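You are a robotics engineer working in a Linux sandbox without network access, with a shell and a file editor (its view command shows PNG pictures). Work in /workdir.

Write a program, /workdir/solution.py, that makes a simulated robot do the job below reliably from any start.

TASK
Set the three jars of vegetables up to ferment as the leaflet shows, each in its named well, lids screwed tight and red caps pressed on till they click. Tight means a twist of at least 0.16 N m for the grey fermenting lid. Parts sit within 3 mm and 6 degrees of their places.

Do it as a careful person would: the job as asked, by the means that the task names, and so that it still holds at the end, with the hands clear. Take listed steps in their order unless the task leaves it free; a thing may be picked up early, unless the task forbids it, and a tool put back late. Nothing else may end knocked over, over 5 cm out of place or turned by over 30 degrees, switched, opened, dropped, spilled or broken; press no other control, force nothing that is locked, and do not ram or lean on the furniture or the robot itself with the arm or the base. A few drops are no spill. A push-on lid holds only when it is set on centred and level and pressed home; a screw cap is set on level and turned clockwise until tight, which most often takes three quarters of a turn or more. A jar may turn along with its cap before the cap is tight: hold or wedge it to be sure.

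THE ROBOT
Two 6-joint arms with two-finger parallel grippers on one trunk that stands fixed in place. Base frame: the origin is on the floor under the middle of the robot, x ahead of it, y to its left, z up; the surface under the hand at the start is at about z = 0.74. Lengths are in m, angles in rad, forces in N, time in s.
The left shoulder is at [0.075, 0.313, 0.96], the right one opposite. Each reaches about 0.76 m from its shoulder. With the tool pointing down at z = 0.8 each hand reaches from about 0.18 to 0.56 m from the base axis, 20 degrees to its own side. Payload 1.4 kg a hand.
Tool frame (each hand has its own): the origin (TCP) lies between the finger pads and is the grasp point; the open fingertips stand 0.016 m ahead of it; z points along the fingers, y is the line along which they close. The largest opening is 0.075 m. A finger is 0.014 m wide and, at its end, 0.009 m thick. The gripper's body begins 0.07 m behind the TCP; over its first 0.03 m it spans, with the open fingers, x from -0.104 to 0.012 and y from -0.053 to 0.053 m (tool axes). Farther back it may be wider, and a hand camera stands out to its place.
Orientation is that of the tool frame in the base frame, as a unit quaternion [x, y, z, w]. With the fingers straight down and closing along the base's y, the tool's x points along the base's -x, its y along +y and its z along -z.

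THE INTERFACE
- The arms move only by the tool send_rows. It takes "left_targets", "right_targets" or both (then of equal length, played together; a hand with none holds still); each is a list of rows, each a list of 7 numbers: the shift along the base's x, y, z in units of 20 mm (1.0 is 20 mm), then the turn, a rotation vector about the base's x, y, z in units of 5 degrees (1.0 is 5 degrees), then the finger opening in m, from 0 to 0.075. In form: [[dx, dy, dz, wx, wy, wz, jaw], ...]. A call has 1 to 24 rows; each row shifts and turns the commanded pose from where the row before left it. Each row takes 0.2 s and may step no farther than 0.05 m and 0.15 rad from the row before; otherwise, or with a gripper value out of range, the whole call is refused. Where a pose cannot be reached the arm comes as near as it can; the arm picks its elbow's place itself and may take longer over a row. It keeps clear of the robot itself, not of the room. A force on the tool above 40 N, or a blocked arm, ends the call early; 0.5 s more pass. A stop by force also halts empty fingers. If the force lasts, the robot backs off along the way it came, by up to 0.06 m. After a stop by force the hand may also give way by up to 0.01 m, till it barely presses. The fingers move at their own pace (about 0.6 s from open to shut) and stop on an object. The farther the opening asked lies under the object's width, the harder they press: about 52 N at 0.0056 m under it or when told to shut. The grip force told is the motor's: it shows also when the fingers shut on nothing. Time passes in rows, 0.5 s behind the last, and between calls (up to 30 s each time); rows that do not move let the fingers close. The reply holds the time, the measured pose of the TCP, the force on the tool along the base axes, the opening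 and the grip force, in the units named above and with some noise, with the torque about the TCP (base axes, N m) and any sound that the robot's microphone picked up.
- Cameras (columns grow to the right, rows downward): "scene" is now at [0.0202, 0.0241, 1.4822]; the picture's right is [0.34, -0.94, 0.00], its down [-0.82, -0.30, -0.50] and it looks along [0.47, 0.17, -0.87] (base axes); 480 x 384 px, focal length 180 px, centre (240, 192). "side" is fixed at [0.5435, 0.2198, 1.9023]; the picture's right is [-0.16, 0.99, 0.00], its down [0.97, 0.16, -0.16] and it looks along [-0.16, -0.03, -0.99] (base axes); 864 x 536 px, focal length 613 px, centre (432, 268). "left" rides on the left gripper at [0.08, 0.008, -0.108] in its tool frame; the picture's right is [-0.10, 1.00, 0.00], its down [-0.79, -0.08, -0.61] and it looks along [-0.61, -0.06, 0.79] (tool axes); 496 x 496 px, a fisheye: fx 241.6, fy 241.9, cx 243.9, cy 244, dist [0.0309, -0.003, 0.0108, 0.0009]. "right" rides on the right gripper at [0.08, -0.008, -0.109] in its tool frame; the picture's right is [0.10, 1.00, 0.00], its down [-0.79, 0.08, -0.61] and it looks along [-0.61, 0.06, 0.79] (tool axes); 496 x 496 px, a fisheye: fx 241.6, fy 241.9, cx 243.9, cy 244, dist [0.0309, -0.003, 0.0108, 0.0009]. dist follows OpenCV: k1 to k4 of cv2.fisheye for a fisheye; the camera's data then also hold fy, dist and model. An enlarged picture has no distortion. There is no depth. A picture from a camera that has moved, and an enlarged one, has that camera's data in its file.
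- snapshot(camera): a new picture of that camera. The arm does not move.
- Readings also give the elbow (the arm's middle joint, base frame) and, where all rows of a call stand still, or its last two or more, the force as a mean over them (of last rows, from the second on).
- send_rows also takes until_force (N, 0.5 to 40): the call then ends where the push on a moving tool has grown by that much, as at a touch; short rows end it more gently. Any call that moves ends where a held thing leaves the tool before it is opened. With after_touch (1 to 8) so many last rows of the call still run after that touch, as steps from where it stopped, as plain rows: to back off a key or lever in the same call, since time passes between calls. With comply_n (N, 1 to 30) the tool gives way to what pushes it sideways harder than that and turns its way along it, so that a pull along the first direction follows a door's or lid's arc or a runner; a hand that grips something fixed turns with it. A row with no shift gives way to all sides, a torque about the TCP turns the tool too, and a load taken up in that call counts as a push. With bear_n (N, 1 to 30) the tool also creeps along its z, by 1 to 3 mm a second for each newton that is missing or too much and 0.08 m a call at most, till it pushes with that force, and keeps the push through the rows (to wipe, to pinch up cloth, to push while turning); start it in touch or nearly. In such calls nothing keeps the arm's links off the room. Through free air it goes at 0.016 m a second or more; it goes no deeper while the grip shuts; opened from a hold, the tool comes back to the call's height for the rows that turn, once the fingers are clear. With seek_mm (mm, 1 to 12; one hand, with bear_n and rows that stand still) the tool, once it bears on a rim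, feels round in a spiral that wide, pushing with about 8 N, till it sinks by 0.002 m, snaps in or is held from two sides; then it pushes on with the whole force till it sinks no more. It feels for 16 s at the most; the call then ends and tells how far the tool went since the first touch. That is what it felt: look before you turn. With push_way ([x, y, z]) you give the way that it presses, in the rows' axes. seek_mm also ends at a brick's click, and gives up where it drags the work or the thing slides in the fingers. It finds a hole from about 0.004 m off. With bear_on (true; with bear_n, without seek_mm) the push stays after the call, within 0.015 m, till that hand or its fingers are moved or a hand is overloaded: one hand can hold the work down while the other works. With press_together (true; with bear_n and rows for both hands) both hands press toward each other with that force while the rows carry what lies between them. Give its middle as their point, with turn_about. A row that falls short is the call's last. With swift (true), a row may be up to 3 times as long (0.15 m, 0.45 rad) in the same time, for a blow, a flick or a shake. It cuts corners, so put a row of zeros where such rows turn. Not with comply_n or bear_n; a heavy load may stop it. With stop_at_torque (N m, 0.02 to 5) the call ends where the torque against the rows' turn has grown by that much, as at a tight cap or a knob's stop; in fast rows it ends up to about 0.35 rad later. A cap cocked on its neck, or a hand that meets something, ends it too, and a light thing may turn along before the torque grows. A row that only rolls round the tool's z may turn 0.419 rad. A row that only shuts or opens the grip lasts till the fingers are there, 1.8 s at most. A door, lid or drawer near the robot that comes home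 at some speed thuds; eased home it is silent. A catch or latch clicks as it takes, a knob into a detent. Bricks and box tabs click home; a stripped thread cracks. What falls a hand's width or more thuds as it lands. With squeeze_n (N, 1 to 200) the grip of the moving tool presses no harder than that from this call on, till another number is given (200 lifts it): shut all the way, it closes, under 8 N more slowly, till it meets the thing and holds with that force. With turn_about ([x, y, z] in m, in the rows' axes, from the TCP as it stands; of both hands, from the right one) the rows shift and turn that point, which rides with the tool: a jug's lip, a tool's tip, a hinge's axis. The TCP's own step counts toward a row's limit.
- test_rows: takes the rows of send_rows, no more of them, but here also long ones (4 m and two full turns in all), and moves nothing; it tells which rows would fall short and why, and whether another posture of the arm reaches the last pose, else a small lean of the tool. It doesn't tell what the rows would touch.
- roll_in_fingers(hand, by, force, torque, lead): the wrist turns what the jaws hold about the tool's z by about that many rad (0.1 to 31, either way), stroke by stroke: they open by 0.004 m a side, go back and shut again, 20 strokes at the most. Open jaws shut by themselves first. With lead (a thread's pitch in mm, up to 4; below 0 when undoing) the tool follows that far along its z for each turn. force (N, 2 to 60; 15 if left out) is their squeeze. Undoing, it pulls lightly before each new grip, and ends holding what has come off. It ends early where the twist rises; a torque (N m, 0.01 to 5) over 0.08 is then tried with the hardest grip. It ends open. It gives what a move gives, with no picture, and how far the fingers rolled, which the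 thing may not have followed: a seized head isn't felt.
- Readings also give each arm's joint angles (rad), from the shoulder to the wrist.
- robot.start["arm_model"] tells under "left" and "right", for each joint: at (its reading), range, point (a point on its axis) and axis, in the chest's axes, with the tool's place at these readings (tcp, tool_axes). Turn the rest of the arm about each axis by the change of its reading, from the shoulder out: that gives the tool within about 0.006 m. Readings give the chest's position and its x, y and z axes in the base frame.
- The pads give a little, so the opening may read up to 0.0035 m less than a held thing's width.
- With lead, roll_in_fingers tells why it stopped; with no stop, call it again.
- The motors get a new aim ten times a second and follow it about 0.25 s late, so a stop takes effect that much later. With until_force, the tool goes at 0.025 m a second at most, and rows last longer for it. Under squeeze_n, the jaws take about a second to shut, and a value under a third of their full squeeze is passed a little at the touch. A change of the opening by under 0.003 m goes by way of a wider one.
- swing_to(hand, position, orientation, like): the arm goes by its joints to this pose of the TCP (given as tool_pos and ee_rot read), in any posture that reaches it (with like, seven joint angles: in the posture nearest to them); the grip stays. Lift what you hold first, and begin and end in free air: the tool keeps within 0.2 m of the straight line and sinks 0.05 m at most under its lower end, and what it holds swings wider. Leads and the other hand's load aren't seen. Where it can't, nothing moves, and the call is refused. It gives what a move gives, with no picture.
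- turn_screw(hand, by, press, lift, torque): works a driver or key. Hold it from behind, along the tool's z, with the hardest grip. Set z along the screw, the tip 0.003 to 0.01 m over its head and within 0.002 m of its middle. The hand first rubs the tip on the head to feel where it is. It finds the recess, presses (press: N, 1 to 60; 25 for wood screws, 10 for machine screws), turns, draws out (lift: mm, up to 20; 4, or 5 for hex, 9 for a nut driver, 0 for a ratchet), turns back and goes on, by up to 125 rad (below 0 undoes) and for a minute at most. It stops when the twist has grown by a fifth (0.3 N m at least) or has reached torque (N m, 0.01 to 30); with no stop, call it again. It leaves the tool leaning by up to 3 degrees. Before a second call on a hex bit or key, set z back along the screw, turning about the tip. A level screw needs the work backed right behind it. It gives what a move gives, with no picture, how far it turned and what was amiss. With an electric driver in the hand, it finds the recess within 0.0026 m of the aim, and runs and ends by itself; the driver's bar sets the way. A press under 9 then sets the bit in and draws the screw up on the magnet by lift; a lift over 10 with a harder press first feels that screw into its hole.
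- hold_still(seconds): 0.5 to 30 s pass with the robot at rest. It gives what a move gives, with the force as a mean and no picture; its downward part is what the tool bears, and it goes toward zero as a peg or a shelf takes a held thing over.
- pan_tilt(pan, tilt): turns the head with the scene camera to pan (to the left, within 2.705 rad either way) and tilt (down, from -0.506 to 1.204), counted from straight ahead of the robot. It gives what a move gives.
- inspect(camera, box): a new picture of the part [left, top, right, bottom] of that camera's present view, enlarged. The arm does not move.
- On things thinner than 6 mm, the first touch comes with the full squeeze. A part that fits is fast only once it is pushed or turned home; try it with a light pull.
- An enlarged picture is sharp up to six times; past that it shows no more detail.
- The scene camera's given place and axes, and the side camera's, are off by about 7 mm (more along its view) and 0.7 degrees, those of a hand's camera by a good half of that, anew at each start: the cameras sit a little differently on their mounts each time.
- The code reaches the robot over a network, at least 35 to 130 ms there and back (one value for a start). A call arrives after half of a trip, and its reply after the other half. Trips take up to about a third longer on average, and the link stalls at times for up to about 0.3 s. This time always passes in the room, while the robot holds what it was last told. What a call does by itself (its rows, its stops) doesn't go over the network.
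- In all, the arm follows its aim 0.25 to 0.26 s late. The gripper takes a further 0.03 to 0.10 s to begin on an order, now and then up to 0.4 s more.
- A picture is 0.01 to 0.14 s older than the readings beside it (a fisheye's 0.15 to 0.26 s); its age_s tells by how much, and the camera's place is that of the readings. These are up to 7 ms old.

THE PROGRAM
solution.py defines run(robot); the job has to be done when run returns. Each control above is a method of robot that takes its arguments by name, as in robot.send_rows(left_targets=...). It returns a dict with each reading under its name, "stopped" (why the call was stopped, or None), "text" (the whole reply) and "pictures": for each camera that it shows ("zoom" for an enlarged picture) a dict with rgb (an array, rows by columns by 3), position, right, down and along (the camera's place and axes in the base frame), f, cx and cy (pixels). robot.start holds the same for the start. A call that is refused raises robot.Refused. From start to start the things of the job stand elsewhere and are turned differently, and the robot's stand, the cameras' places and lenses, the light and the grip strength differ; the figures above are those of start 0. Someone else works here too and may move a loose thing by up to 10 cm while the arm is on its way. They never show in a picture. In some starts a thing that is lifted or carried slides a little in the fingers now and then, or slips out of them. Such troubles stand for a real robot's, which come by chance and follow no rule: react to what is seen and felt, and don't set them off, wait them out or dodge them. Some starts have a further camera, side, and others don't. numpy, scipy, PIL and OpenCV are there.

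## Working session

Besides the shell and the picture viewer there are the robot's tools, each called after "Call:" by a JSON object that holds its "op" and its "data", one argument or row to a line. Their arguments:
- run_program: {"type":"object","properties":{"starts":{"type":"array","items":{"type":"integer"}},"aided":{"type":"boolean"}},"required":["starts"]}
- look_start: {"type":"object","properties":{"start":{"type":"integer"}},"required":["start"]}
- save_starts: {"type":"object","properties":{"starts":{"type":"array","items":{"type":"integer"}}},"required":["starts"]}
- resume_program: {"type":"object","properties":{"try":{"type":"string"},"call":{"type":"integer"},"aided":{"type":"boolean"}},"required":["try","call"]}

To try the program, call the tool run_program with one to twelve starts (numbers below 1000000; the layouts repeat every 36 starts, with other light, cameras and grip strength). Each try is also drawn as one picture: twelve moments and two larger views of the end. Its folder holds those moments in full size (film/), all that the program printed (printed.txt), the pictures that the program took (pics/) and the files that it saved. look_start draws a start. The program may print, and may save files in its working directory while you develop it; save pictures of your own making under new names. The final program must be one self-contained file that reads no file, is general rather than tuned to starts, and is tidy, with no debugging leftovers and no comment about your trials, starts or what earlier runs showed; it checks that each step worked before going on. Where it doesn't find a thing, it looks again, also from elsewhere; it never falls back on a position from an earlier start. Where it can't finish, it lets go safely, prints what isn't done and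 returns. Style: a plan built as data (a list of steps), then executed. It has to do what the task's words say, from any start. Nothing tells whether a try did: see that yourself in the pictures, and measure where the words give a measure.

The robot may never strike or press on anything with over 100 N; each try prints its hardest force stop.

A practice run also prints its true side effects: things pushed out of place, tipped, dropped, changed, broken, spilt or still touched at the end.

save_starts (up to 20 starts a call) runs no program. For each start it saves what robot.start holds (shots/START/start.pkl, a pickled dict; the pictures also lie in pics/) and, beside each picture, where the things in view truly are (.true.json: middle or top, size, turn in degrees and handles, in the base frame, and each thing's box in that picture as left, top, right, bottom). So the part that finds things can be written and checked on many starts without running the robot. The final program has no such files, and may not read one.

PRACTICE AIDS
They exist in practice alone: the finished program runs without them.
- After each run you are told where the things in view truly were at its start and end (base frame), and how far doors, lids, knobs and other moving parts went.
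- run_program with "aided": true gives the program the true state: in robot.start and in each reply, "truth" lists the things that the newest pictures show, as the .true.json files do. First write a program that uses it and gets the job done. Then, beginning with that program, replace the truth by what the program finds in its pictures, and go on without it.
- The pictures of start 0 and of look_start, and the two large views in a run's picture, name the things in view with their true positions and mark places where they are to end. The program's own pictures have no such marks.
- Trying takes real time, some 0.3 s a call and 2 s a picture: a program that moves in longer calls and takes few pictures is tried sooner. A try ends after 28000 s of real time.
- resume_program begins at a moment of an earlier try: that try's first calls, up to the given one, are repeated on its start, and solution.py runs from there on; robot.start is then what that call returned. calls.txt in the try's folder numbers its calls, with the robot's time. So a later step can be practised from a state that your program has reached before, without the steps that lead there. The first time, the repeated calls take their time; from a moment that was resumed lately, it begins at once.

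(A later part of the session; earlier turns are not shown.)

```bash
cd /workdir; sed -n 1912,2345p solution.py
```

```text
@dataclass
class Step:
    """One entry of the plan: a method of the Worker, and for "fit" the part and its jar."""
    action: str
    kind: str = ""
    vegetable: str = ""
    tries: int = 0
    done: bool = False

    def __str__(self):
        return f"{self.kind} for the {self.vegetable}" if self.kind else self.action.replace("_", " ")


def make_plan():
    """The leaflet's steps in its order, each for the three jars."""
    def fit(*kinds):
        return [Step("fit", kind, vegetable) for kind in kinds for vegetable in VEGETABLES]

    return [Step("look_round"), Step("make_room"), *fit("jar", "weight", "lid"),
            Step("make_room"), *fit("airlock", "float", "cap"), Step("look_round")]


def fills_grip(arm):
    return abs(arm.opening - arm.part.width + 0.001) < 0.004


def is_tight(twists):
    return any(sum(twist > share * TIGHT_TWIST for twist in twists) >= count for share, count in ((1.6, 1), (1.0, 2), (0.87, 4)))


def seat_on(thing, base):
    """Where a thing's foot is in the frame of its base."""
    return (inverse(base.frame) @ thing.frame)[:3, 3]


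def is_inside(thing, base):
    """Whether a part has passed the mouth of its base."""
    foot = seat_on(thing, base)
    return norm(foot[:2]) < 0.006 and foot[2] < PARTS[thing.kind].mouth - 0.0045


def distrust_measures(thing):
    """Of a part that is in its place, believes no more than that it is there."""
    thing.put(thing.parent, pose(PARTS[thing.kind].seat * UP), thing.play, thing.play)
    thing.home = True


def in_grip(arm, height):
    """A point of the held part's axis, in the tool's frame."""
    return carry(inverse(arm.frame) @ arm.held.frame, height * UP)


def tilt_of(arm):
    """How the hand leans when the part that it holds is upright."""
    axis = (inverse(arm.frame) @ arm.held.frame)[:3, 2]
    return np.array([np.arctan2(-axis[0], -axis[2])])


def release_height(arm):
    """How low the held part's foot is to go on its base; round a float, the fingertips must stay over the rim."""
    if arm.held.kind != "float":
        return arm.part.release
    tips = carry(inverse(arm.held.frame) @ arm.frame, np.array([[0.007, 0, 0.016], [-0.007, 0, 0.016]]))
    return np.clip(arm.part.mouth + 0.004 - tips[:, 2].min(), arm.part.release, arm.part.mouth - 0.008)


def middle_way(base, well):
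    """A base's frame, shifted halfway to the axis of its well, so that a loose part is near both axes."""
    return pose(np.clip((well.frame - base.frame)[:3, 3] / 2, -MM, MM) * [1, 1, 0]) @ base.frame


def holding_for(arm, base, grasp):
    """A function that gives the tool pose which has the held part's foot so high on base()."""
    def tool(height):
        seat = inverse(arm.frame) @ arm.held.frame
        mismatch = (grasp @ seat)[:2, :2]
        twirl = np.arctan2(mismatch[1, 0] - mismatch[0, 1], np.trace(mismatch))
        return base() @ pose(height * UP) @ spin(twirl) @ inverse(seat)
    return tool


class Worker:
    """Carries out the steps of the plan, checking each by sight and by feel."""

    MOST_TRIES = 8

    def __init__(self, robot):
        self.robot, belief = robot, Belief()
        self.arms = {side: Arm(robot, belief, side) for side in ARM_FOOT}
        self.sight = Sight(robot, belief, self.arms)
        self.planner = Planner(self.sight)
        self.trouble, self.last_aim, self.last_base = None, None, None
        self.fumbles, self.combings, self.excused, self.combed_for = 0, 0, set(), set()

    # ---- getting about

    @staticmethod
    def park_joints(arm):
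        way = np.sign(ARM_FOOT[arm.side][1])
        return solve_joints(arm.side, pose([0.1, 0.62 * way, 1.02], pointing(1.45 * way, 0.25)))

    def park(self, arm):
        if not arm.parked:
            goal = self.park_joints(arm)
            arm.travel([goal] if self.sight.table is None else self.planner.route(arm, goal, np.inf))
            arm.parked = True

    def go_over(self, arm, aim, thing=None):
        """Takes a hand to the pose aim(), pausing higher up for a look while its place is vague."""
        for other in self.arms.values():
            if other is not arm:
                self.park(other)
        self.last_aim = arm.side, aim()
        for height in (0.1, 0.05):
            if thing and arm.doubt(arm.joints_for(aim()), thing) > 0.006:
                inward = unit((ARM_FOOT[arm.side] - aim()[:3, 3]) * [1, 1, 0])
                stops = arm.joints_for(pose(height * UP + np.arange(0, 0.2, 0.02)[:, None] * inward) @ aim())
                stops = stops[joint_room(stops) > 0.05]
                if len(stops):
                    gaps = self.planner.gaps(arm, stops, WIDE_OPEN, self.planner.obstacles())
                    arm.travel(self.planner.route(arm, stops[gaps.clip(None, 0.015).argmax()]))
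                    self.sight.glance(arm.side)
        arm.travel(self.planner.route(arm, arm.joints_for(aim())))

    # ---- looking

    def lost(self):
        return {thing for thing in self.sight.things if thing.kind in PARTS and not thing.known}

    def look_at(self, point, arms):
        """Looks the table over round a point, with the handiest of these hands."""
        arm, tool = self.planner.viewpoint(point, arms)
        if arm:
            arm.jaw = WIDE_OPEN
            self.go_over(arm, lambda: tool)
            self.sight.comb(arm.side, point)

    def take_bearings(self, arm):
        """Has a hand that is new to the work look down on a crowded spot, to learn how the arm truly stands."""
        if arm.side not in self.sight.aimed:
            spots = np.array([thing.middle for thing, _ in self.sight.placed() if thing.kind not in ("rack", "leaflet")])
            crowds = (norm(spots[:, None] - spots, axis=2) < 0.15).sum(1)
            away = norm((spots - ARM_FOOT[arm.side])[:, :2], axis=1)
            self.look_at(spots[(crowds - 60 * (away - 0.5).clip(0)).argmax()], [arm])

    def look_round(self, step=None):
        """Looks the table over with the head's camera and, for what that does not show, with the hands'."""
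        for arm in self.arms.values():
            self.park(arm)
        if self.sight.table is None or not self.sight.one("well").known:
            self.robot.pan_tilt(pan=0.25 + 0.1 * np.sin(2.0 * step.tries - 2.0) if step else 0.25, tilt=0.9)
            self.robot.hold_still(seconds=0.5)
        self.sight.survey()
        if self.lost() - self.combed_for:
            self.combed_for, self.combings = self.lost(), self.combings + 1
            last_seen = max((thing.last_seen for thing in self.lost()), key=norm)
            middles = self.sight.cells(2, 5).mean(1) if self.combings % 2 else self.sight.cells(3, 4).mean(1)
            for middle in sorted(middles, key=lambda middle: norm(middle - last_seen)):
                if self.lost():
                    self.look_at(middle, self.arms.values())
            self.combed_for = self.lost()

    def check_loose(self, arm, thing):
        """Makes sure from where the hand hovers that a thing and its neighbours are there, and measures it closely."""
        before = thing.middle
        look, verdicts = self.sight.glance(arm.side)
        said = self.sight.peer(arm.side, [thing])[thing], verdicts.get(thing)
        missed = said[0] is False or said == (None, False)
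        if (missed or thing.strayed or thing.match < 0.7 or lean(thing.frame) > 1) and self.sight.rests_otherwise(arm.side, thing):
            raise Moved(f"the {thing.kind} does not rest as it seemed to")
        if missed:
            mirage = thing.shape, thing.frame
            self.sight.lose(thing)
            self.sight.search([look], [thing.kind], before, fallen=True)
            self.sight.mirages += [mirage] * (not thing.known)
            raise (Moved if thing.known else Trouble)(f"the {thing.kind} is not where it was")
        gone = {other for other, there in verdicts.items() if there is False and other.is_loose()} - self.excused - {thing}
        if gone:
            self.excused |= gone
            raise Trouble(f"one {gone.pop().kind} is not where it was")
        if norm(thing.middle - before) > 0.012:
            raise Moved(f"the {thing.kind} has shifted")

    def check_base(self, arm, base):
        """Makes sure that what the held part goes onto is there, and measures both closely."""
        verdicts = self.sight.glance(arm.side)[1]
        closely = self.sight.peer(arm.side, [base, arm.held])
        if closely[base] is False and not verdicts.get(self.sight.one("stand") if base.kind == "well" else base):
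            if base.kind == "airlock":
                self.sight.lose(base)
            raise Trouble(f"the {base.kind} is not where it was")
        if closely[arm.held] is False and not verdicts.get(arm.held) or not fills_grip(arm):
            raise (Moved if self.find_load(arm) else Trouble)(f"the {arm.held.kind} has slid in the fingers")
        if not closely[arm.held] or arm.held.match < 0.7:
            self.find_load(arm)

    def find_load(self, arm):
        """Looks how a part hangs in the fingers when it may have slid there; tells whether it was seen.

        One that no longer fills the grip has most likely slid to its very top.
        """
        thing = arm.held
        if not fills_grip(arm):
            arm.part = replace(arm.part, width=arm.opening + 0.001)
            if lean(thing.frame) < 1:
                pinched = carry(inverse(thing.frame) @ arm.frame, GRASP_POINT)[2]
                thing.rest = thing.rest @ pose((pinched - thing.shape.height + 0.003) * UP)
        self.sight.follow_slide(self.sight.hand_look(arm.side), thing)
        return self.sight.peer(arm.side, [thing])[thing]

    def lift(self, arm):
        """Lifts the held part clear; tells whether it still fills the grip as it did."""
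        arm.rise(0.025)
        steady = fills_grip(arm)
        if not steady:
            self.find_load(arm)
        return steady

    def check_seat(self, arm, thing, base, strict):
        """Looks whether a part that was let go sits in its place."""
        part = PARTS[thing.kind]
        seen = self.sight.peer(arm.side, [thing], [base])[thing]
        for height in (part.seat, part.mouth - 0.012, part.mouth):
            if not seen:
                thing.put(base, pose(height * UP), spreads(2, 3, 3), spreads(2, 3, 4))
                seen = self.sight.glance(arm.side)[1].get(thing)
        if not seen:
            self.leave_on(thing, base, part.seat)
        if seen is False and thing.kind in ("airlock", "float", "cap"):
            self.sight.lose(thing)
            raise Trouble(f"the {thing.kind} is not on the {base.kind}")
        seat = inverse(base.frame) @ thing.frame
        aside, over = norm(carry(seat, thing.shape.height / 2 * UP)[:2]), seat[2, 3] - part.seat
        amiss = over > 0.008 or strict and (over > 0.0025 or lean(seat) > 4.5 * DEG or aside > part.aside)
        thing.home = not amiss or thing.kind == "float" and seat[2, 3] < part.release
        if amiss:
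            raise Moved(f"the {thing.kind} sits {aside / MM:.1f} mm aside, {over / MM:.1f} mm high and leans {lean(seat) / DEG:.0f} degrees")
        thing.play = spreads(*part.play)
        if over < -0.002:
            distrust_measures(thing)

    # ---- taking and leaving

    def reach_for(self, move):
        """Brings the hand to its grasp on a thing, looking on the way."""
        arm, thing, part = move.arm, move.thing, move.part
        opening = part.opening if thing.is_loose() else min(part.width + part.wider + 0.004, WIDE_OPEN)

        def grasp(height=0.0):
            return part.backed(thing.frame @ move.grasp, height)

        self.take_bearings(arm)
        arm.jaw = opening
        self.go_over(arm, lambda: grasp(part.hover), thing)
        if thing.is_loose():
            self.check_loose(arm, thing)
        else:
            self.sight.glance(arm.side)
        if part.short > 0:
            move.grasp = self.planner.deepened(move)
        arm.settle(grasp(part.hover), GRASP_POINT, 3 * MM)
        arm.glide(grasp(0.002))
        if self.sight.peer(arm.side, [thing])[thing] is False and thing.is_loose() and lean(thing.frame) < 1:
            self.sight.lose(thing)
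            raise Trouble(f"the {thing.kind} is not at the fingertips")
        arm.settle(grasp(), GRASP_POINT, 1.3 * MM)

    def pick(self, move):
        self.reach_for(move)
        self.take_up(move.arm, move.thing, move.part)
        self.fumbles = 0

    def drag(self, move):
        """Presses lightly on a thing, draws it along the table and looks where it has got to."""
        arm, thing = move.arm, move.thing
        self.reach_for(move)
        way = pose((move.place - thing.frame)[:3, 3])
        path = arm.paced(arm.line_to(way @ arm.frame), 0.006)
        arm.bear(DRAG_PRESS, arm.joints)
        arm.drive(path, False, DRAG_PRESS)
        arm.bear(0.0, path[-1])
        self.sight.lay(thing, way @ thing.frame, 10)
        thing.strayed = True
        arm.rise(move.part.hover)
        with contextlib.suppress(Moved):
            self.check_loose(arm, thing)

    def relocate(self, move):
        """Brings a thing to another place on the table."""
        if move.part.drags:
            self.drag(move)
        elif move.part.low:
            self.put_down(self.hand_over(move))
        elif move.place is None:
            self.pick(move)
            self.put_down(move.arm)
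        else:
            self.pick(move)
            self.set_on_table(move.arm, move.place)

    @staticmethod
    def take_up(arm, thing, part):
        """Shuts the fingers on a thing, which squares it up between the pads."""
        arm.part = part
        arm.grip(0.0)
        if not fills_grip(arm):
            raise Hindered(f"the fingers shut to {arm.opening:.4f} m on the {thing.kind}")
        seat = inverse(arm.frame) @ thing.frame
        axis = seat[:3, 2]
        square = turn(unit(np.cross(axis, axis * [1, 0, 1])) * np.arcsin(abs(axis[1]))) @ seat[:3, :3]
        point = carry(seat, part.grasp * UP) * [1, 0, 1]
        thing.put(arm, pose(point, square) @ pose(-part.grasp * UP),
                  np.array([1.0 * MM, 0.4 * MM, 1.0 * MM, 0.6 * DEG, 0.6 * DEG, 0.6 * DEG]),
                  np.array([5 * MM, 0.3 * MM, 5 * MM, 0.5 * DEG, 8 * DEG, 0.5 * DEG]), point)
        arm.held = thing

    @staticmethod
    def let_go(arm, wider):
        arm.held = None
        arm.grip(min(arm.part.width + wider, WIDE_OPEN))

    def leave_on(self, thing, base, height):
        """Takes a part to rest on its base, which may have shifted under it."""
        if base.kind == "jar":
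            self.sight.belief.loosen(base.part, spreads(1.2 if thing.kind == "lid" else 0.4, 0, 0))
        thing.put(base, pose(height * UP), spreads(*PARTS[thing.kind].play), spreads(2, 4, 3))

    def set_on_table(self, arm, place):
        thing = arm.held
        self.lift(arm)
        seated = holding_for(arm, lambda: place, self.planner.grasps(arm, thing, place, arm.part, tilt_of(arm))[1][0])
        self.go_over(arm, lambda: raised(seated(0.0), 0.02))
        self.sight.glance(arm.side)
        if not self.sight.peer(arm.side, [thing])[thing] or thing.match < 0.7 or not fills_grip(arm):
            self.find_load(arm)
        arm.glide(raised(seated(0.0), 0.004))
        arm.settle(raised(seated(0.0), 0.004), in_grip(arm, 0), 3 * MM)
        for _ in range(3):
            over = (thing.frame - place)[2, 3]
            if over > 0.0005 and arm.felt()[0][2] < 6:
                arm.shift(-(over + 0.001) * UP, in_grip(arm, 0), free=False)
        self.sight.lay(thing, pose((thing.frame - place)[:3, 3] * [1, 1, 0]) @ place, 2)
        self.let_go(arm, 0.02)
        arm.rise(arm.part.hover)
        if self.sight.peer(arm.side, [thing])[thing] is False:
            self.sight.lose(thing)
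            raise Trouble(f"the {thing.kind} does not stay where it was set")

    def put_down(self, arm):
        """Sets what a hand holds on the handiest free spot, upright if that can be done and it was taken squarely."""
        thing, tilt = arm.held, tilt_of(arm)
        leans = (90,) if any(arm.part.askew) else (0, *thing.shape.falls)
        thing.strayed = True
        spots = self.planner.free_spots(thing, arm, arm, self.planner.obstacles(), np.fmod(tilt[0], np.pi / 2))

        def cost(place):
            spot = place[:3, 3]
            risk = 5 * lean(place) + 8 * max(0.12 - self.sight.inside_table(spot), 0) + norm((spot - thing.middle)[:2])
            return risk + self.planner.grasps(arm, thing, place, arm.part, tilt)[0][0]

        self.set_on_table(arm, min((pose(spot) @ stance for spot in spots for stance in stances(thing.shape, leans, 8)), key=cost))

    def hand_over(self, move):
        """Picks a fallen part up by its foot and lets the other hand take it by its top; gives that hand."""
        giver, thing, part = move.arm, move.thing, PARTS[move.thing.kind]
        taker = next(arm for arm in self.arms.values() if arm is not giver)
        self.take_bearings(taker)
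        self.pick(move)
        giver.rise(0.04)
        frame, grasp = self.planner.meeting(giver, taker)
        giver.travel(self.planner.route(giver, giver.joints_for(frame @ inverse(thing.frame) @ giver.frame)))
        self.sight.peer(giver.side, [thing])

        def reaching(distance):
            return thing.frame @ raised(grasp, distance)

        taker.jaw = part.opening
        taker.travel(self.planner.route(taker, taker.joints_for(reaching(STANDOFF))))
        self.sight.glance(taker.side)
        try:
            for distance in (part.hover, 0.003, 0.0):
                if not self.sight.peer(taker.side, [thing])[thing] and distance:
                    raise Trouble(f"the {thing.kind} is not to be seen in the other hand")
                taker.glide(reaching(distance))
                taker.settle(reaching(distance), GRASP_POINT, 1.5 * MM)
            self.take_up(taker, thing, part)
            self.let_go(giver, 0.02)
        finally:
            if not taker.held:
                taker.grip(part.opening)
            taker.glide(pose(STANDOFF * thing.frame[:3, 2]) @ taker.frame)
        return taker

    def make_room(self, step):
        """Moves the parts that the hands could not get at once the jars and what goes on them stand in the way."""
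        for thing in self.sight.things:
            for _ in range(3):
                move = thing.is_loose() and self.planner.way_out(thing)
                if move:
                    self.relocate(move)
                if not (move and move.part.drags):
                    break

    # ---- fitting

    def lower_in(self, arm, base, tool):
        """Lines the held part up over the mouth of its base and lowers it in, a little aside if it keeps catching."""
        thing, part, release = arm.held, arm.part, release_height(arm)
        over, inside = part.mouth + 0.004, max(part.mouth - 0.007, release)
        for aside in np.array([(0, 0, 0), (0, 0, 0), (2, 0, 0), (-2, 0, 0), (0, 2, 0), (0, -2, 0)]) * MM:
            aside = pose(carry(spin(tilt_and_heading(arm.frame)[1]), aside))
            arm.glide(aside @ tool(over))
            for _ in range(3):
                before = tool(over)
                self.sight.peer(arm.side, [base, thing])
                arm.settle(aside @ tool(over), in_grip(arm, 0), 1.1 * MM)
                if norm(carry(tool(over) - before, in_grip(arm, 0))) < 1.5 * MM:
                    break
            for _ in range(2):
                arm.shift(carry(aside @ tool(inside) - arm.frame, in_grip(arm, 0)), in_grip(arm, 0), free=False)
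                if seat_on(thing, base)[2] < inside + 0.002:
                    return arm.glide(aside @ tool(release), 0.006, free=False)
                if arm.felt()[0][2] > 6:
                    break
            self.sight.belief.loosen(base.part, spreads(0.6 * (base.kind == "jar"), 0, 0))
        if base.home:
            distrust_measures(base)
        raise Trouble(f"the {thing.kind} does not go onto the {base.kind}")

    def turning(self, arm, angle, level, shift=0.0):
        """Joints that turn the held lid clockwise along its thread, by this angle or as far as they stay steady."""
        angles, foot = np.arange(0, angle, TURN_STEP * np.sign(angle)), arm.held.frame[:3, 3]
        tools = pose(foot + shift) @ spin(-angles) @ pose(-foot) @ arm.frame
```

```bash
cd /workdir; sed -n 2400,2578p solution.py; sed -n 1586,1662p solution.py; sed -n 1866,1911p solution.py
```

```text
            arm.drive(self.turning(arm, 0.5, level, 1.5 * miss), False)

    def drive_home(self, arm, base, tool):
        """Seats a part that has passed the mouth of its base: by screwing, by pressing or by centring it to drop."""
        thing, part, touching = arm.held, arm.part, arm.joints
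        if thing.kind == "lid":
            arm.bear(part.press, touching)
            self.screw_down(arm, base)
            return self.centre_jar(arm, base)
        if thing.kind == "cap":
            for force in (8.0, 14.0, 20.0, 26.0, 32.0):
                if not arm.clicked:
                    arm.bear(force, touching)
        elif part.press:
            for force in (part.press / 2, part.press):
                arm.bear(force, touching)
        if part.press:
            arm.rest()
        release = release_height(arm)
        self.sight.peer(arm.side, [base, thing])
        if not part.press:
            for _ in range(2):
                arm.settle(tool(release), in_grip(arm, thing.shape.height / 2), 0.8 * MM)
        if seat_on(thing, base)[2] > release + 0.004:
            raise Trouble(f"the {thing.kind} does not go home")

    def base_of(self, kind, vegetable):
        onto = PARTS[kind].onto
        return self.sight.one("well", vegetable) if onto == "well" else self.sitting(onto, vegetable)

    def sitting(self, kind, vegetable):
        """The part of this kind that sits on a vegetable's stack, if there is one."""
        base = self.base_of(kind, vegetable)
        return next((thing for thing in self.sight.all(kind) if base and thing.parent is base), None)

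    def fetch(self, step, base):
        """Takes the step's part in hand, by way of the table where no arm can do it all; gives that arm."""
        for _ in range(5):
            sitting = self.sitting(step.kind, step.vegetable)
            things = [sitting] if sitting else [thing for thing in self.sight.all(step.kind)
                                                if thing.is_loose() and thing.colour in (step.kind, step.vegetable)]
            if not things:
                if step.tries % 3 == 2:
                    self.combed_for, self.sight.mirages = set(), []
                raise Trouble(f"no {step.kind} is to be seen")
            move = self.planner.best_move(things, base)
            if not np.isfinite(move.cost):
                break
            if move.place is None and move.part is PARTS[step.kind]:
                self.pick(move)
                return move.arm
            self.relocate(move)
        raise Trouble(f"no {step.kind} is within reach")

    def fit(self, step):
        """Puts one part in its place."""
        base = self.last_base = self.base_of(step.kind, step.vegetable)
        arm = self.busy_arm() or self.fetch(step, base)
        thing, part, arm.clicked = arm.held, arm.part, False

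        def place():
            return middle_way(base, self.sight.one("well", step.vegetable)) if thing.kind == "float" else base.frame

        if is_inside(thing, base):
            tool = holding_for(arm, place, inverse(base.frame) @ arm.frame)
            if thing.kind == "lid":
                arm.drive(self.turning(arm, -0.9, 0.0), False, 14.0)
        else:
            if not self.lift(arm):
                raise Moved(f"the {thing.kind} has slid in the fingers")
            cost, grasps = self.planner.fittings(arm, thing, base, tilt_of(arm))
            if not np.isfinite(cost[0]):
                raise Trouble(f"the {thing.kind} cannot be fitted as it is held")
            tool = holding_for(arm, place, grasps[0])
            self.go_over(arm, lambda: tool(part.mouth + 0.025), base)
            self.check_base(arm, base)
            self.lower_in(arm, base, tool)
        self.drive_home(arm, base, tool)
        self.leave_on(thing, base, part.seat)
        thing.home = thing.kind == "float"
        self.let_go(arm, part.wider)
        arm.rise(part.hover + 0.01)
        self.check_seat(arm, thing, base, strict=step.tries < self.MOST_TRIES / 2)
        if thing.kind == "cap" and not arm.clicked and step.tries < 3:
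            thing.home = False
            raise Moved("the cap did not click")

    # ---- going through the plan

    def busy_arm(self):
        return next((arm for arm in self.arms.values() if arm.held), None)

    def free_hand(self, arm):
        """Finds out what a hand still holds, leaves a part that is in its place there, and draws the hand up."""
        thing, base = arm.held, self.last_base
        if thing:
            arm.grip(0.0)
            if arm.opening < 0.003:
                self.sight.lose(thing)
                self.last_aim = arm.held = None
            elif base and base.is_known() and base.kind == arm.part.onto and arm.part.press and is_inside(thing, base):
                arm.rest()
                self.leave_on(thing, base, seat_on(thing, base)[2])
                arm.held = None
        if not arm.held and not arm.jaw and arm.opening > 0.003 and arm.part:
            arm.grip(min(arm.opening + arm.part.wider, WIDE_OPEN))
        arm.rise(0.045)

    def recover(self, tries):
        """After trouble: takes the hands out of the work and, if they are empty, looks everything over."""
        trouble, self.trouble = self.trouble, None
        for arm in self.arms.values():
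            if not arm.parked:
                self.free_hand(arm)
        if isinstance(trouble, Hindered) and self.last_aim:
            self.planner.grudges.append(self.last_aim)
        self.fumbles += 1
        self.sight.unsettle(0.3 * np.clip(tries - 1, 0, 2))
        if not self.busy_arm() and self.sight.one("well").known:
            self.look_round()

    def is_done(self, step):
        if not step.kind:
            return step.done
        thing = self.sitting(step.kind, step.vegetable)
        return bool(thing and thing.home)

    def next_step(self, plan):
        """The first step that is still to do and can be done: all that comes before it on its jar is done."""
        given_up = set()
        for step in plan:
            if not self.is_done(step) and step.vegetable not in given_up:
                if step.tries < self.MOST_TRIES:
                    return step
                if not self.sight.one("well").known:
                    break
                given_up |= {step.vegetable} - {""}
        return None

    def attempt(self, step):
        step.tries += 1
        try:
            if self.trouble:
                self.recover(step.tries - 1)
                step.tries -= 1
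                return
            arm = self.busy_arm()
            if arm and (arm.part != PARTS.get(step.kind) or arm.held.colour not in (step.kind, step.vegetable) or self.fumbles > 1):
                self.put_down(arm)
            getattr(self, step.action)(step)
            step.done, self.planner.grudges = True, []
        except Exception as trouble:
            print(f"{step}: {trouble}")
            self.trouble = None if isinstance(trouble, Moved) else trouble

    def finish(self):
        """Sets down what is still held and takes the hands clear."""
        for arm in self.arms.values():
            for _ in range(3):
                try:
                    if self.trouble and not arm.parked:
                        self.free_hand(arm)
                    if arm.held:
                        self.put_down(arm)
                    self.park(arm)
                    break
                except Exception as trouble:
                    print(f"clearing the {arm.side} hand: {trouble}")
                    self.trouble = trouble


def run(robot):
    plan, worker = make_plan(), Worker(robot)
    while step := worker.next_step(plan):
        worker.attempt(step)
    worker.finish()
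    undone = [str(step) for step in plan if step.kind and not worker.is_done(step)]
    print("Not done: " + ", ".join(undone) if undone else "All three jars are set up.")
    def gaps(self, arm, joints, opening, obstacles, load=None, press=0.0):
        """The least room round hand, arm and load at each of these joints; the robot must be clear of the command, too."""
        links, tool = arm.links_at(joints)
        balls, sizes = hand_balls(opening)
        load = np.zeros((0, 3)) if load is None else load
        centres = np.r_[balls, load]
        commands = [joints, joints + arm.straining(joints, press)] if press else [joints]
        from_robot = room_from_robot(arm.side, carry(chain(arm.side, np.array(commands))[2], centres)).min(0) - 0.005
        motor = links[:, 4] + 0.06 * chain(arm.side, joints)[1][:, 4]
        forearm = np.linspace(links[:, 3], links[:, 2], 7, axis=1)
        centres = np.concatenate([carry(tool, centres), motor[:, None], forearm], 1)
        radii = np.r_[sizes, np.zeros(len(load)), np.full(8, 0.037)]
        at_tips = np.r_[balls[:, 2] > 0, np.zeros(len(load) + 8)]
        far_edge = self.sight.table[np.argsort(self.sight.table[:, 0])[2:]]
        over = centres[..., 2] - TABLE_Z - radii
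        wall = np.interp(centres[..., 1], *far_edge[np.argsort(far_edge[:, 1])].T[::-1]) - centres[..., 0]
        wall -= np.interp(over, [0.05, 0.08], [-0.01, WINDOW_FRAME])
        room = np.minimum(over + 0.008 * at_tips * (over > 0), wall - radii).clip(None, self.FAR)
        room[:, :-8] = np.minimum(room[:, :-8], from_robot - radii[:-8])
        for shape, frame in obstacles:
            hull = carry(frame, hull_of(shape))
            low, high = hull.min(0) - self.FAR, hull.max(0) + self.FAR
            near = (centres[..., 2] < high[2]) & (abs(centres[..., 0] - (low[0] + high[0]) / 2) < (high[0] - low[0]) / 2) \
                & (abs(centres[..., 1] - (low[1] + high[1]) / 2) < (high[1] - low[1]) / 2)
            distance = shape_distance(shape, carry(inverse(frame), centres[near])) - radii[np.nonzero(near)[1]]
            room[near] = np.minimum(room[near], distance)
        return room.min(1)

    def costs(self, arm, tools, heights, opening, obstacles, fold=0.0, press=0.0, backed=raised):
        """What it costs to have the tool at these poses and these heights over them; inf where it can't.

        An arm whose elbow folds by less than fold is unsteady.
        """
        joints = arm.joints_for(backed(tools[..., None, :, :], heights))
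        room = joint_room(joints).min(-1)
        cost = 6 * (0.15 - room).clip(0) + 0.12 * abs(joints[..., 0, 4:]).sum(-1)
        cost += 10 * (fold + FOREARM_BEND - joints[..., 0, 2]).clip(0) ** 2
        if press:
            cost += 6 * (0.03 - joint_room(joints[..., 0, :] + arm.straining(joints[..., 0, :], press))).clip(0)
        for side, tool in self.grudges:
            apart = norm((tools - tool)[..., :3, :] * [[1.3, 1.3, 1.3, 30], [1.3, 1.3, 1.3, 30], [1.3, 1.3, 1.3, 0]], axis=(-2, -1))
            cost += 2.0 * np.exp(-apart ** 2) * (side == arm.side)
        cost[room < 0] = np.inf
        able = np.isfinite(cost)
        if able.any():
            gap = self.gaps(arm, joints[able].reshape(-1, 6), opening, obstacles, press=press).reshape(-1, len(heights)).min(1)
            cost[able] += np.where(gap > 1.5 * MM, 1.5 * (1 - gap / 0.012).clip(0) ** 2, np.inf)
        return cost

    @staticmethod
    def headings(arm, frame, rolls=(0,)):
        """Headings round a part, in its frame, from which the fingers close about level."""
        if abs(frame[2, 2]) < 0.94:
            return np.arctan2(frame[2, 1], frame[2, 0]) + np.radians(grid([0, 180], rolls).sum(1))
        away = frame[:3, :3].T @ (frame[:3, 3] - ARM_FOOT[arm.side]) * frame[2, 2]
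        return np.arctan2(away[1], away[0]) + np.radians([0, 7, -7, *range(15, 136, 15), *range(-15, -136, -15)])

    def grasps(self, arm, thing, frame, part=None, tilts=None, obstacles=None):
        """For each tilt, the cost and the grasp that are best to take a thing from this pose or leave it there."""
        part = part or PARTS[thing.kind]
        tilts, askew = (np.radians(part.tilts), np.radians(part.askew)) if tilts is None else (tilts, np.zeros(1))
        heading, askew = grid(self.headings(arm, frame, part.rolls), askew).T
        grasps, heights = part.held_at(heading, tilts[:, None], askew), np.linspace(0, part.hover, 3)
        obstacles = (obstacles or self.obstacles(thing)) + [(thing.shape, frame)] * part.endwise
        cost = self.costs(arm, frame @ grasps, heights, part.opening, obstacles, 0.65, backed=part.backed)
        cost += 2 * abs((frame @ grasps)[..., 2, 1]) + 4 * askew ** 2
        best = np.arange(len(tilts)), cost.argmin(1)
        leans = np.arcsin(np.clip(-(frame @ grasps[best])[:, 2, 0], -1, 1))
        return cost[best] + ((leans - BEST_TILT) / (70 * DEG)) ** 2, grasps[best]

    def deepened(self, move):
        """A grasp with the very tips, moved on toward the part's axis as far as the arm will stretch and there is room."""
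        grasps = pose(np.linspace(0, -1, 13)[:, None] * carry(move.grasp, GRASP_POINT) * [1, 1, 0]) @ move.grasp
        joints = move.arm.joints_for(move.thing.frame @ grasps[1:])
        gaps = self.gaps(move.arm, joints, move.part.opening, self.obstacles(move.thing))
        return grasps[((joint_room(joints) > -0.025) & (gaps > MM)).cumprod().sum()]

        return best[1:]

    def route(self, arm, goal, tolerance=0.016):
        """Corners of a way to these joints that keeps clear, rising and drawing in as needed."""
        obstacles, opening, load = self.obstacles(), max(arm.opening, arm.jaw), None
        for other in self.sight.arms.values():
            if other is not arm and not other.parked:
                obstacles += [(HAND, other.frame)] + ([(other.held.shape, other.held.frame)] if other.held else [])
        if arm.held:
            load = carry(inverse(arm.frame) @ arm.held.frame, hull_of(arm.held.shape))
        ends = np.array([arm.joints, goal])
        end_gaps = self.gaps(arm, ends, opening, obstacles, load)
        end_tools = arm.links_at(ends)[1]
        wanted = 0.022 + (0.0 if arm.side in self.sight.aimed else 0.03)

        def lack(start, end):
            joints = np.linspace(start, end, int(abs(end - start).max() / 0.035) + 3)
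            tools = arm.links_at(joints)[1]
            gone = norm(tools[:, None, :3, 3] - end_tools[:, :3, 3], axis=2)
            need = np.minimum((end_gaps - 0.002 + 0.2 * gone).min(1), wanted)
            spill = 0.0
            if arm.held and arm.held.kind == "jar":
                seat = inverse(arm.frame) @ arm.held.frame
                spill = 0.1 * (lean(tools @ seat).max() - lean(end_tools @ seat).max() - 0.2)
            return max((need - self.gaps(arm, joints, opening, obstacles, load)).max(), spill, 0.0)

        def lifts(end, tool):
            inward = unit((ARM_FOOT[arm.side] - tool[:3, 3]) * [1, 1, 0])
            steps = grid([0.03, 0.06, 0.1, 0.14, 0.19], [0, 0.05, 0.1, 0.17]) @ np.array([UP, inward])
            joints = arm.joints_for(pose(steps) @ tool)
            able = joint_room(joints) > 0.02
            return [(0.0, 0.0, end)] + [(lack(end, lift), norm(step), lift) for lift, step in zip(joints[able], steps[able])]

        pairs = itertools.product(*(lifts(end, tool) for end, tool in zip(ends, end_tools)))
        best = np.inf, None
        for up, down in sorted(pairs, key=lambda pair: 50 * max(pair[0][0], pair[1][0]) + pair[0][1] + pair[1][1]):
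            if max(up[0], down[0]) < best[0]:
                best = min(best, (max(up[0], down[0], lack(up[2], down[2])), [up[2], down[2], goal]), key=lambda way: way[0])
            if best[0] < 0.001:
                break
        if best[0] > tolerance:
            raise Hindered(f"the {arm.side} arm finds no clear way")
        return best[1]


# ---------------------------------------------------------------------------- the job
```

```bash
cd /workdir; sed -n 166,230p solution.py; sed -n 323,360p solution.py; sed -n 579,620p solution.py; sed -n 745,778p solution.py; sed -n 1018,1032p solution.py; sed -n 1562,1585p solution.py; ls shots | wc -l; ls shots | head -50 | tr '\n' ' '; ls shots/$(ls shots | head -1); ls dev/*.py
```

```text
@dataclass
class Lathe:
    """A surface of revolution: (radius, height) in mm from the bottom up."""
    profile: tuple
    solid: bool = True
    rings: tuple = ()     # corners whose whole circle shows
    hidden: tuple = ()    # corners whose circle does not show
    faint: bool = False   # shows only in close pictures or from the side
    sunk: float = 0.0     # how far up it lies in the hollow of the part's foot


@dataclass
class Shape:
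    height: float
    lathes: tuple = ()
    prism: tuple = ()     # length along y and the cross-section's corners (x, z), in mm
    bodies: tuple = ()    # cylinders (radius, bottom, top) in mm that fill the thing out
    dye: tuple = ()       # points in mm that show its colour
    falls: tuple = ()     # degrees by which it may lean once it has fallen


def ring(radius, height, count=12):
    return tuple((radius * np.cos(a), radius * np.sin(a), height) for a in np.arange(count) * 2 * np.pi / count)


def block(length, width, height):
    return length, ((-width / 2, 0), (width / 2, 0), (width / 2, height), (-width / 2, height))


SHAPES = {
    "jar": Shape(0.105, (Lathe(((26.3, 2.8), (26.3, 70.6)), rings=(1,)), Lathe(((25.6, 103.9),), False, (0,)),
                         Lathe(((22.85, 103.9),), False, (0,)), Lathe(((29.1, 25), (29.1, 84)), False, (), (0, 1), True)),
                 bodies=((29, 0, 105),), dye=ring(17, 66), falls=(90,)),
    "weight": Shape(0.0293, (Lathe(((20.35, 0.3), (20.35, 8.7), (19.2, 11.3))),
                             Lathe(((6.8, 11.3), (6.8, 27.7), (4.85, 29.3)), hidden=(0,))),
                    bodies=((20.6, 0, 11), (7, 11, 29.3)), dye=ring(15, 6), falls=(127, 180)),
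    "lid": Shape(0.0278, (Lathe(((29.7, 0), (29.7, 15.2))), Lathe(((11, 15.5), (11, 26.7), (10.1, 27.8))),
                          Lathe(((6.2, 27.8),), False, (0,)), Lathe(((26, 0.6),), False, (0,), sunk=0.6)),
                 bodies=((30, 0, 15.5), (11, 15.5, 28)), dye=ring(25, 8), falls=(90, 148, 180)),
    "airlock": Shape(0.068, (Lathe(((17, 18.5), (17, 68)), False, (1,)), Lathe(((15.1, 68),), False, (0,)),
                             Lathe(((15.1, 18.9),), False, (0,)), Lathe(((3.95, 19.4), (3.95, 50.5), (2.6, 51.8))),
                             Lathe(((2.3, 0), (4, 5), (4, 15)), False, (), (1, 2), True)),
                     bodies=((4, 0, 18), (17, 18, 68)), falls=(90, 180)),
    "float": Shape(0.03, (Lathe(((10.4, 0), (10.4, 29), (9.3, 29.9))), Lathe(((6.75, 1.3),), False, (0,), sunk=1.3)),
                   bodies=((10.5, 0, 30),), dye=ring(6, 18), falls=(90, 180)),
    "cap": Shape(0.012, (Lathe(((20.4, 0), (20.4, 11.4), (19.3, 12))), Lathe(((17.4, 0.7),), False, (0,), sunk=0.7)),
                 bodies=((20.5, 0, 12),), dye=ring(14, 7), falls=(90, 180)),
    "well": Shape(0.0177, (Lathe(((30.4, 17.7),), False, (0,)),)),
    "stand": Shape(0.028, prism=block(300, 92, 27.7),
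                   dye=tuple(itertools.product((-34, 34), (-138, -50, 50, 138), (27.7,)))),
    "rack": Shape(0.017, prism=block(200, 50, 17), dye=tuple(itertools.product((-15, 15), (-88, -30, 30, 88), (17,)))),
    "leaflet": Shape(0.265, prism=(420, ((0, 0), (120, 0), (144, 265))),
                     dye=tuple((144 * up, y, 265 * up) for up in (0.05, 0.3, 0.58, 0.85) for y in (-195, -75, 75, 195))),
}
WELL_FLOOR, WELL_PITCH = 0.010, 0.1
VEGETABLES = ("kraut", "beet", "carrot")
# Colours against the table's: log red/green, log blue/green and log brightness.
COLOURS = {
    "kraut": (0.05, -0.6, 0.12), "beet": (0.68, 0.08, -0.9), "carrot": (0.66, -0.76, -0.25),
    "weight": (0.34, -0.3, -0.44), "lid": (0.07, -0.04, -0.62), "float": (0.28, -1.16, 0.15),
    "cap": (1.16, -0.2, -0.8), "stand": (0.43, -0.51, -0.12), "rack": (0.14, -0.2, 0.36), "leaflet": (0.15, -0.2, 0.25),
}




def hull_of(shape):
    """Corners of a hull round a shape."""
    if shape.prism:
        return np.array([(x, y, z) for x, z in shape.prism[1] for y in (-shape.prism[0] / 2, shape.prism[0] / 2)]) * MM
    return np.array([point for radius, *heights in shape.bodies for z in heights for point in ring(radius, z)]).reshape(-1, 3) * MM


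def stances(shape, angles, count=32):
    """Poses of a part that rests over the origin, leaning by each of these degrees toward all sides."""
    found = []
    for angle in angles:
        tipped = pose(axes=turn([0, angle * DEG, 0])) @ pose(-shape.height / 2 * UP)
        resting = raised(tipped, -carry(tipped, hull_of(shape))[:, 2].min())
        found += list(spin(np.arange(count if angle % 180 else 1) * 2 * np.pi / count) @ resting)
    return found


def shape_distance(shape, points):
    """Signed distance from points in a shape's frame to it."""
    if shape.prism:
        _, normals, offsets = prism_faces(shape.prism)
        over = points @ normals.T - offsets
        return np.where(over.max(-1) > 0, norm(over.clip(0), axis=-1), over.max(-1))
    radial, height = np.hypot(points[..., 0], points[..., 1]), points[..., 2]
    nearest = np.full(radial.shape, np.inf)
    for radius, bottom, top in np.array(shape.bodies).reshape(-1, 3) * MM:
        out, over = radial - radius, np.maximum(bottom - height, height - top)
        nearest = np.minimum(nearest, np.hypot(out.clip(0), over.clip(0)) + np.maximum(out, over).clip(None, 0))
    return nearest


# The gripper in its tool frame, in mm; a finger's y counts from its inner face.
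FINGER_EDGES = (((6, 0, 16), (-6, 0, 16), (-30, 0.8, -10.4)), ((6, 3, 16), (6, 7.65, -10.6), (6, 12.8, -23)))
FINGER_HULL = ((7, -1, 17), (-7, -1, 17), (7, 4.5, 17), (-32, -1, -10), (-106, -1, -48), (8, -1, -60),
               (7, 11, -10), (8, 33, -42), (8, 33, -60))
PALM_HULL = tuple(itertools.product((-105, 14), (-62, 62), (-50, -125)))
class Thing:
    """Something on the table, on another thing or in a hand."""

    def __init__(self, belief, kind, colour=None):
        self.belief, self.kind, self.colour, self.shape = belief, kind, colour or kind, SHAPES[kind]
        self.part = belief.add(np.zeros(6))
        self.parent, self.pivot, self.rest = None, np.eye(4), np.eye(4)
        self.known, self.home, self.play = False, False, np.zeros(6)
        self.last_seen, self.match, self.strayed = np.zeros(3), 1.0, False
        self.conviction = 1.04    # how much better another stance must fit before it is believed

    def put(self, parent, seat, spread, play, pivot=None):
        """Takes it to be at seat in the parent's frame, to within spread, or play if it is disturbed.

        Both are about pivot, in that frame's axes.
        """
        self.parent, self.known, self.home, self.play = parent, True, False, play
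        self.pivot = pose(seat[:3, 3] if pivot is None else pivot)
        self.rest = inverse(self.pivot) @ seat
        self.belief.loosen(self.part, spread, keep=0.0)

    def locate(self):
        base = self.parent.locate() if self.parent else fixed(np.eye(4))
        return shifted(self.belief.join(shifted(base, self.pivot), self.part), self.rest)

    @property
    def frame(self):
        return self.locate()[0]

    @property
    def middle(self):
        return (self.frame @ [0, 0, self.shape.height / 2, 1])[:3]

    def is_known(self):
        return self.known and (not isinstance(self.parent, Thing) or self.parent.is_known())

    def in_hand(self):
        return isinstance(self.parent, ArmModel)

    def is_loose(self):
        return self.known and self.parent is None and not self.shape.prism

class Sight:
    """Finds the things with the head's and the hands' cameras and keeps track of them."""

    FURNITURE = ("leaflet", "stand", "rack")
    PARTS = ("jar", "cap", "float", "weight", "lid", "airlock")
    HEAD_SPREAD = spreads(7, 14, 0.7, 0.7)
    SLIDE_SPREAD = np.r_[np.array([2.5, 1.0, 2.5]) * MM, np.array([2.0, 4.0, 2.0]) * DEG]

    def __init__(self, robot, belief, arms):
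        self.robot, self.belief, self.arms = robot, belief, arms
        self.head = belief.add(self.HEAD_SPREAD)
        self.lens = {name: View(robot.start["pictures"][name]) for name in ("scene", *arms)}
        self.tones, self.table, self.aimed, self.mirages = {}, None, set(), []
        self.things = [Thing(belief, kind) for kind in self.FURNITURE]
        self.things += [Thing(belief, kind, name) for kind in ("well", "jar") for name in VEGETABLES]
        self.things += [Thing(belief, kind) for kind in self.PARTS[1:] for _ in VEGETABLES]

    def all(self, kind):
        return [thing for thing in self.things if thing.kind == kind]

    def one(self, kind, colour=None):
        return next(thing for thing in self.all(kind) if colour in (None, thing.colour))

    def placed(self):
        """The things whose place is known, with their poses."""
        return [(thing, thing.frame) for thing in self.things if thing.is_known()]

    def lose(self, thing):
        """Forgets where a thing is, and with it all that sat on it."""
        for other in self.things:
            if other.parent is thing:
                self.lose(other)
        thing.last_seen, thing.known, thing.parent, thing.home, thing.strayed = thing.middle, False, None, False, True


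    @staticmethod
    def table_spread(shape, frame, across, twirl):
        """Spread of something that rests on the table; upright round things have no turn to speak of."""
        return spreads(across, 0.3, 0.2, twirl if shape.prism or lean(frame) > 1 else 0.0)

    def fit_resting(self, look, thing, frame, others):
        """Fits a thing's outline, taking it to rest on the table close to this pose."""
        about = adjoint(pose(axes=frame[:3, :3].T)) * self.table_spread(thing.shape, frame, 4, 3)
        return self.fit(look, thing, frame, about @ about.T, others)

    def lay(self, thing, frame, across):
        """Takes a thing to rest on the table, to within so many mm."""
        thing.put(None, frame, self.table_spread(thing.shape, frame, across, 5), self.table_spread(thing.shape, frame, 10, 6))

class Planner:
    """Chooses grasps and ways that reach and keep clear of all that is known."""

    FAR = 0.06       # a gap that is wide enough for anything
    AWKWARD = 5.0    # a cost beyond which dragging is worth a thought

    def __init__(self, sight):
        self.sight, self.grudges = sight, []

    def obstacles(self, *but):
        return [(thing.shape, frame) for thing, frame in self.sight.placed()
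                if thing not in but and thing.kind != "well" and not thing.in_hand()]

    def obstacles_later(self, thing):
        """What will stand in the way when it is a thing's turn."""
        kinds = list(PARTS)[:list(PARTS).index(thing.kind) + 1]
        obstacles = self.obstacles(thing, *(other for kind in kinds[:-1] for other in self.sight.all(kind)))
        for well in self.sight.all("well"):
            frames = {"well": well.frame}
            for kind in kinds:
                frames[kind] = raised(frames[PARTS[kind].onto], PARTS[kind].seat)
                obstacles.append((SHAPES[kind], frames[kind]))
        return obstacles

18
0 1 10 11 12 13 14 15 16 17 2 3 4 5 6 7 8 9 pics
start.pkl
dev/a1.py
dev/a2.py
dev/a3.py
dev/b1.py
dev/b2.py
dev/base.py
dev/build.py
dev/c1.py
dev/c2.py
dev/c3.py
dev/c4.py
dev/ck.py
dev/code028.py
dev/code029.py
dev/code030.py
dev/code031.py
dev/code032.py
dev/code033.py
dev/code034.py
dev/code035.py
dev/code036.py
dev/code038.py
dev/code039.py
dev/code040.py
dev/code041.py
dev/code042.py
dev/code043.py
dev/code044.py
dev/code052.py
dev/code053.py
dev/code056.py
dev/code057.py
dev/e1.py
dev/e2.py
dev/e9.py
dev/ed.py
dev/ends.py
dev/f1.py
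dev/final_candidate.py
dev/g1.py
dev/g2.py
dev/g3.py
dev/g4.py
dev/h1.py
dev/harness.py
dev/harness_old.py
dev/hook_c.py
dev/hook_l.py
dev/hook_p.py
dev/j1.py
dev/j2.py
dev/j3.py
dev/k1.py
dev/k2.py
dev/k3.py
dev/k4.py
dev/kin0.py
dev/l1.py
dev/l2.py
dev/l3.py
dev/l4.py
dev/lf.py
dev/lib.py
dev/mk.py
dev/montage.py
dev/off.py
dev/p1.py
dev/p2.py
dev/p3.py
dev/probe.py
dev/probe1.py
dev/q1.py
dev/q2.py
dev/q3.py
dev/q4.py
dev/r1.py
dev/r2.py
dev/rec.py
dev/room.py
dev/roomonly.py
dev/rp.py
dev/s1.py
dev/s9.py
dev/slide.py
dev/sm.py
dev/sm2.py
dev/smoke.py
dev/st1.py
dev/t1.py
dev/t2.py
dev/t3.py
dev/t4.py
dev/t5.py
dev/t6.py
dev/t7.py
dev/t8.py
dev/t9.py
dev/topple.py
dev/topple2.py
dev/trial.py
dev/truth.py
dev/truths.py
dev/tw.py
dev/u1.py
dev/u2.py
dev/u3.py
dev/u4.py
dev/u5.py
dev/u6.py
dev/u7.py
dev/v1.py
dev/vis0.py
dev/w1.py
dev/w10.py
dev/w11.py
dev/w12.py
dev/w13.py
dev/w14.py
dev/w15.py
dev/w16.py
dev/w17.py
dev/w18.py
dev/w19.py
dev/w2.py
dev/w20.py
dev/w21.py
dev/w22.py
dev/w23.py
dev/w24.py
dev/w25.py
dev/w26.py
dev/w27.py
dev/w28.py
dev/w29.py
dev/w3.py
dev/w30.py
dev/w31.py
dev/w32.py
dev/w33.py
dev/w34.py
dev/w35.py
dev/w36.py
dev/w37.py
dev/w38.py
dev/w4.py
dev/w5.py
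dev/w6.py
dev/w7.py
dev/w8.py
dev/w9.py
dev/x1.py
dev/x2.py
dev/x3.py
dev/z1.py
```

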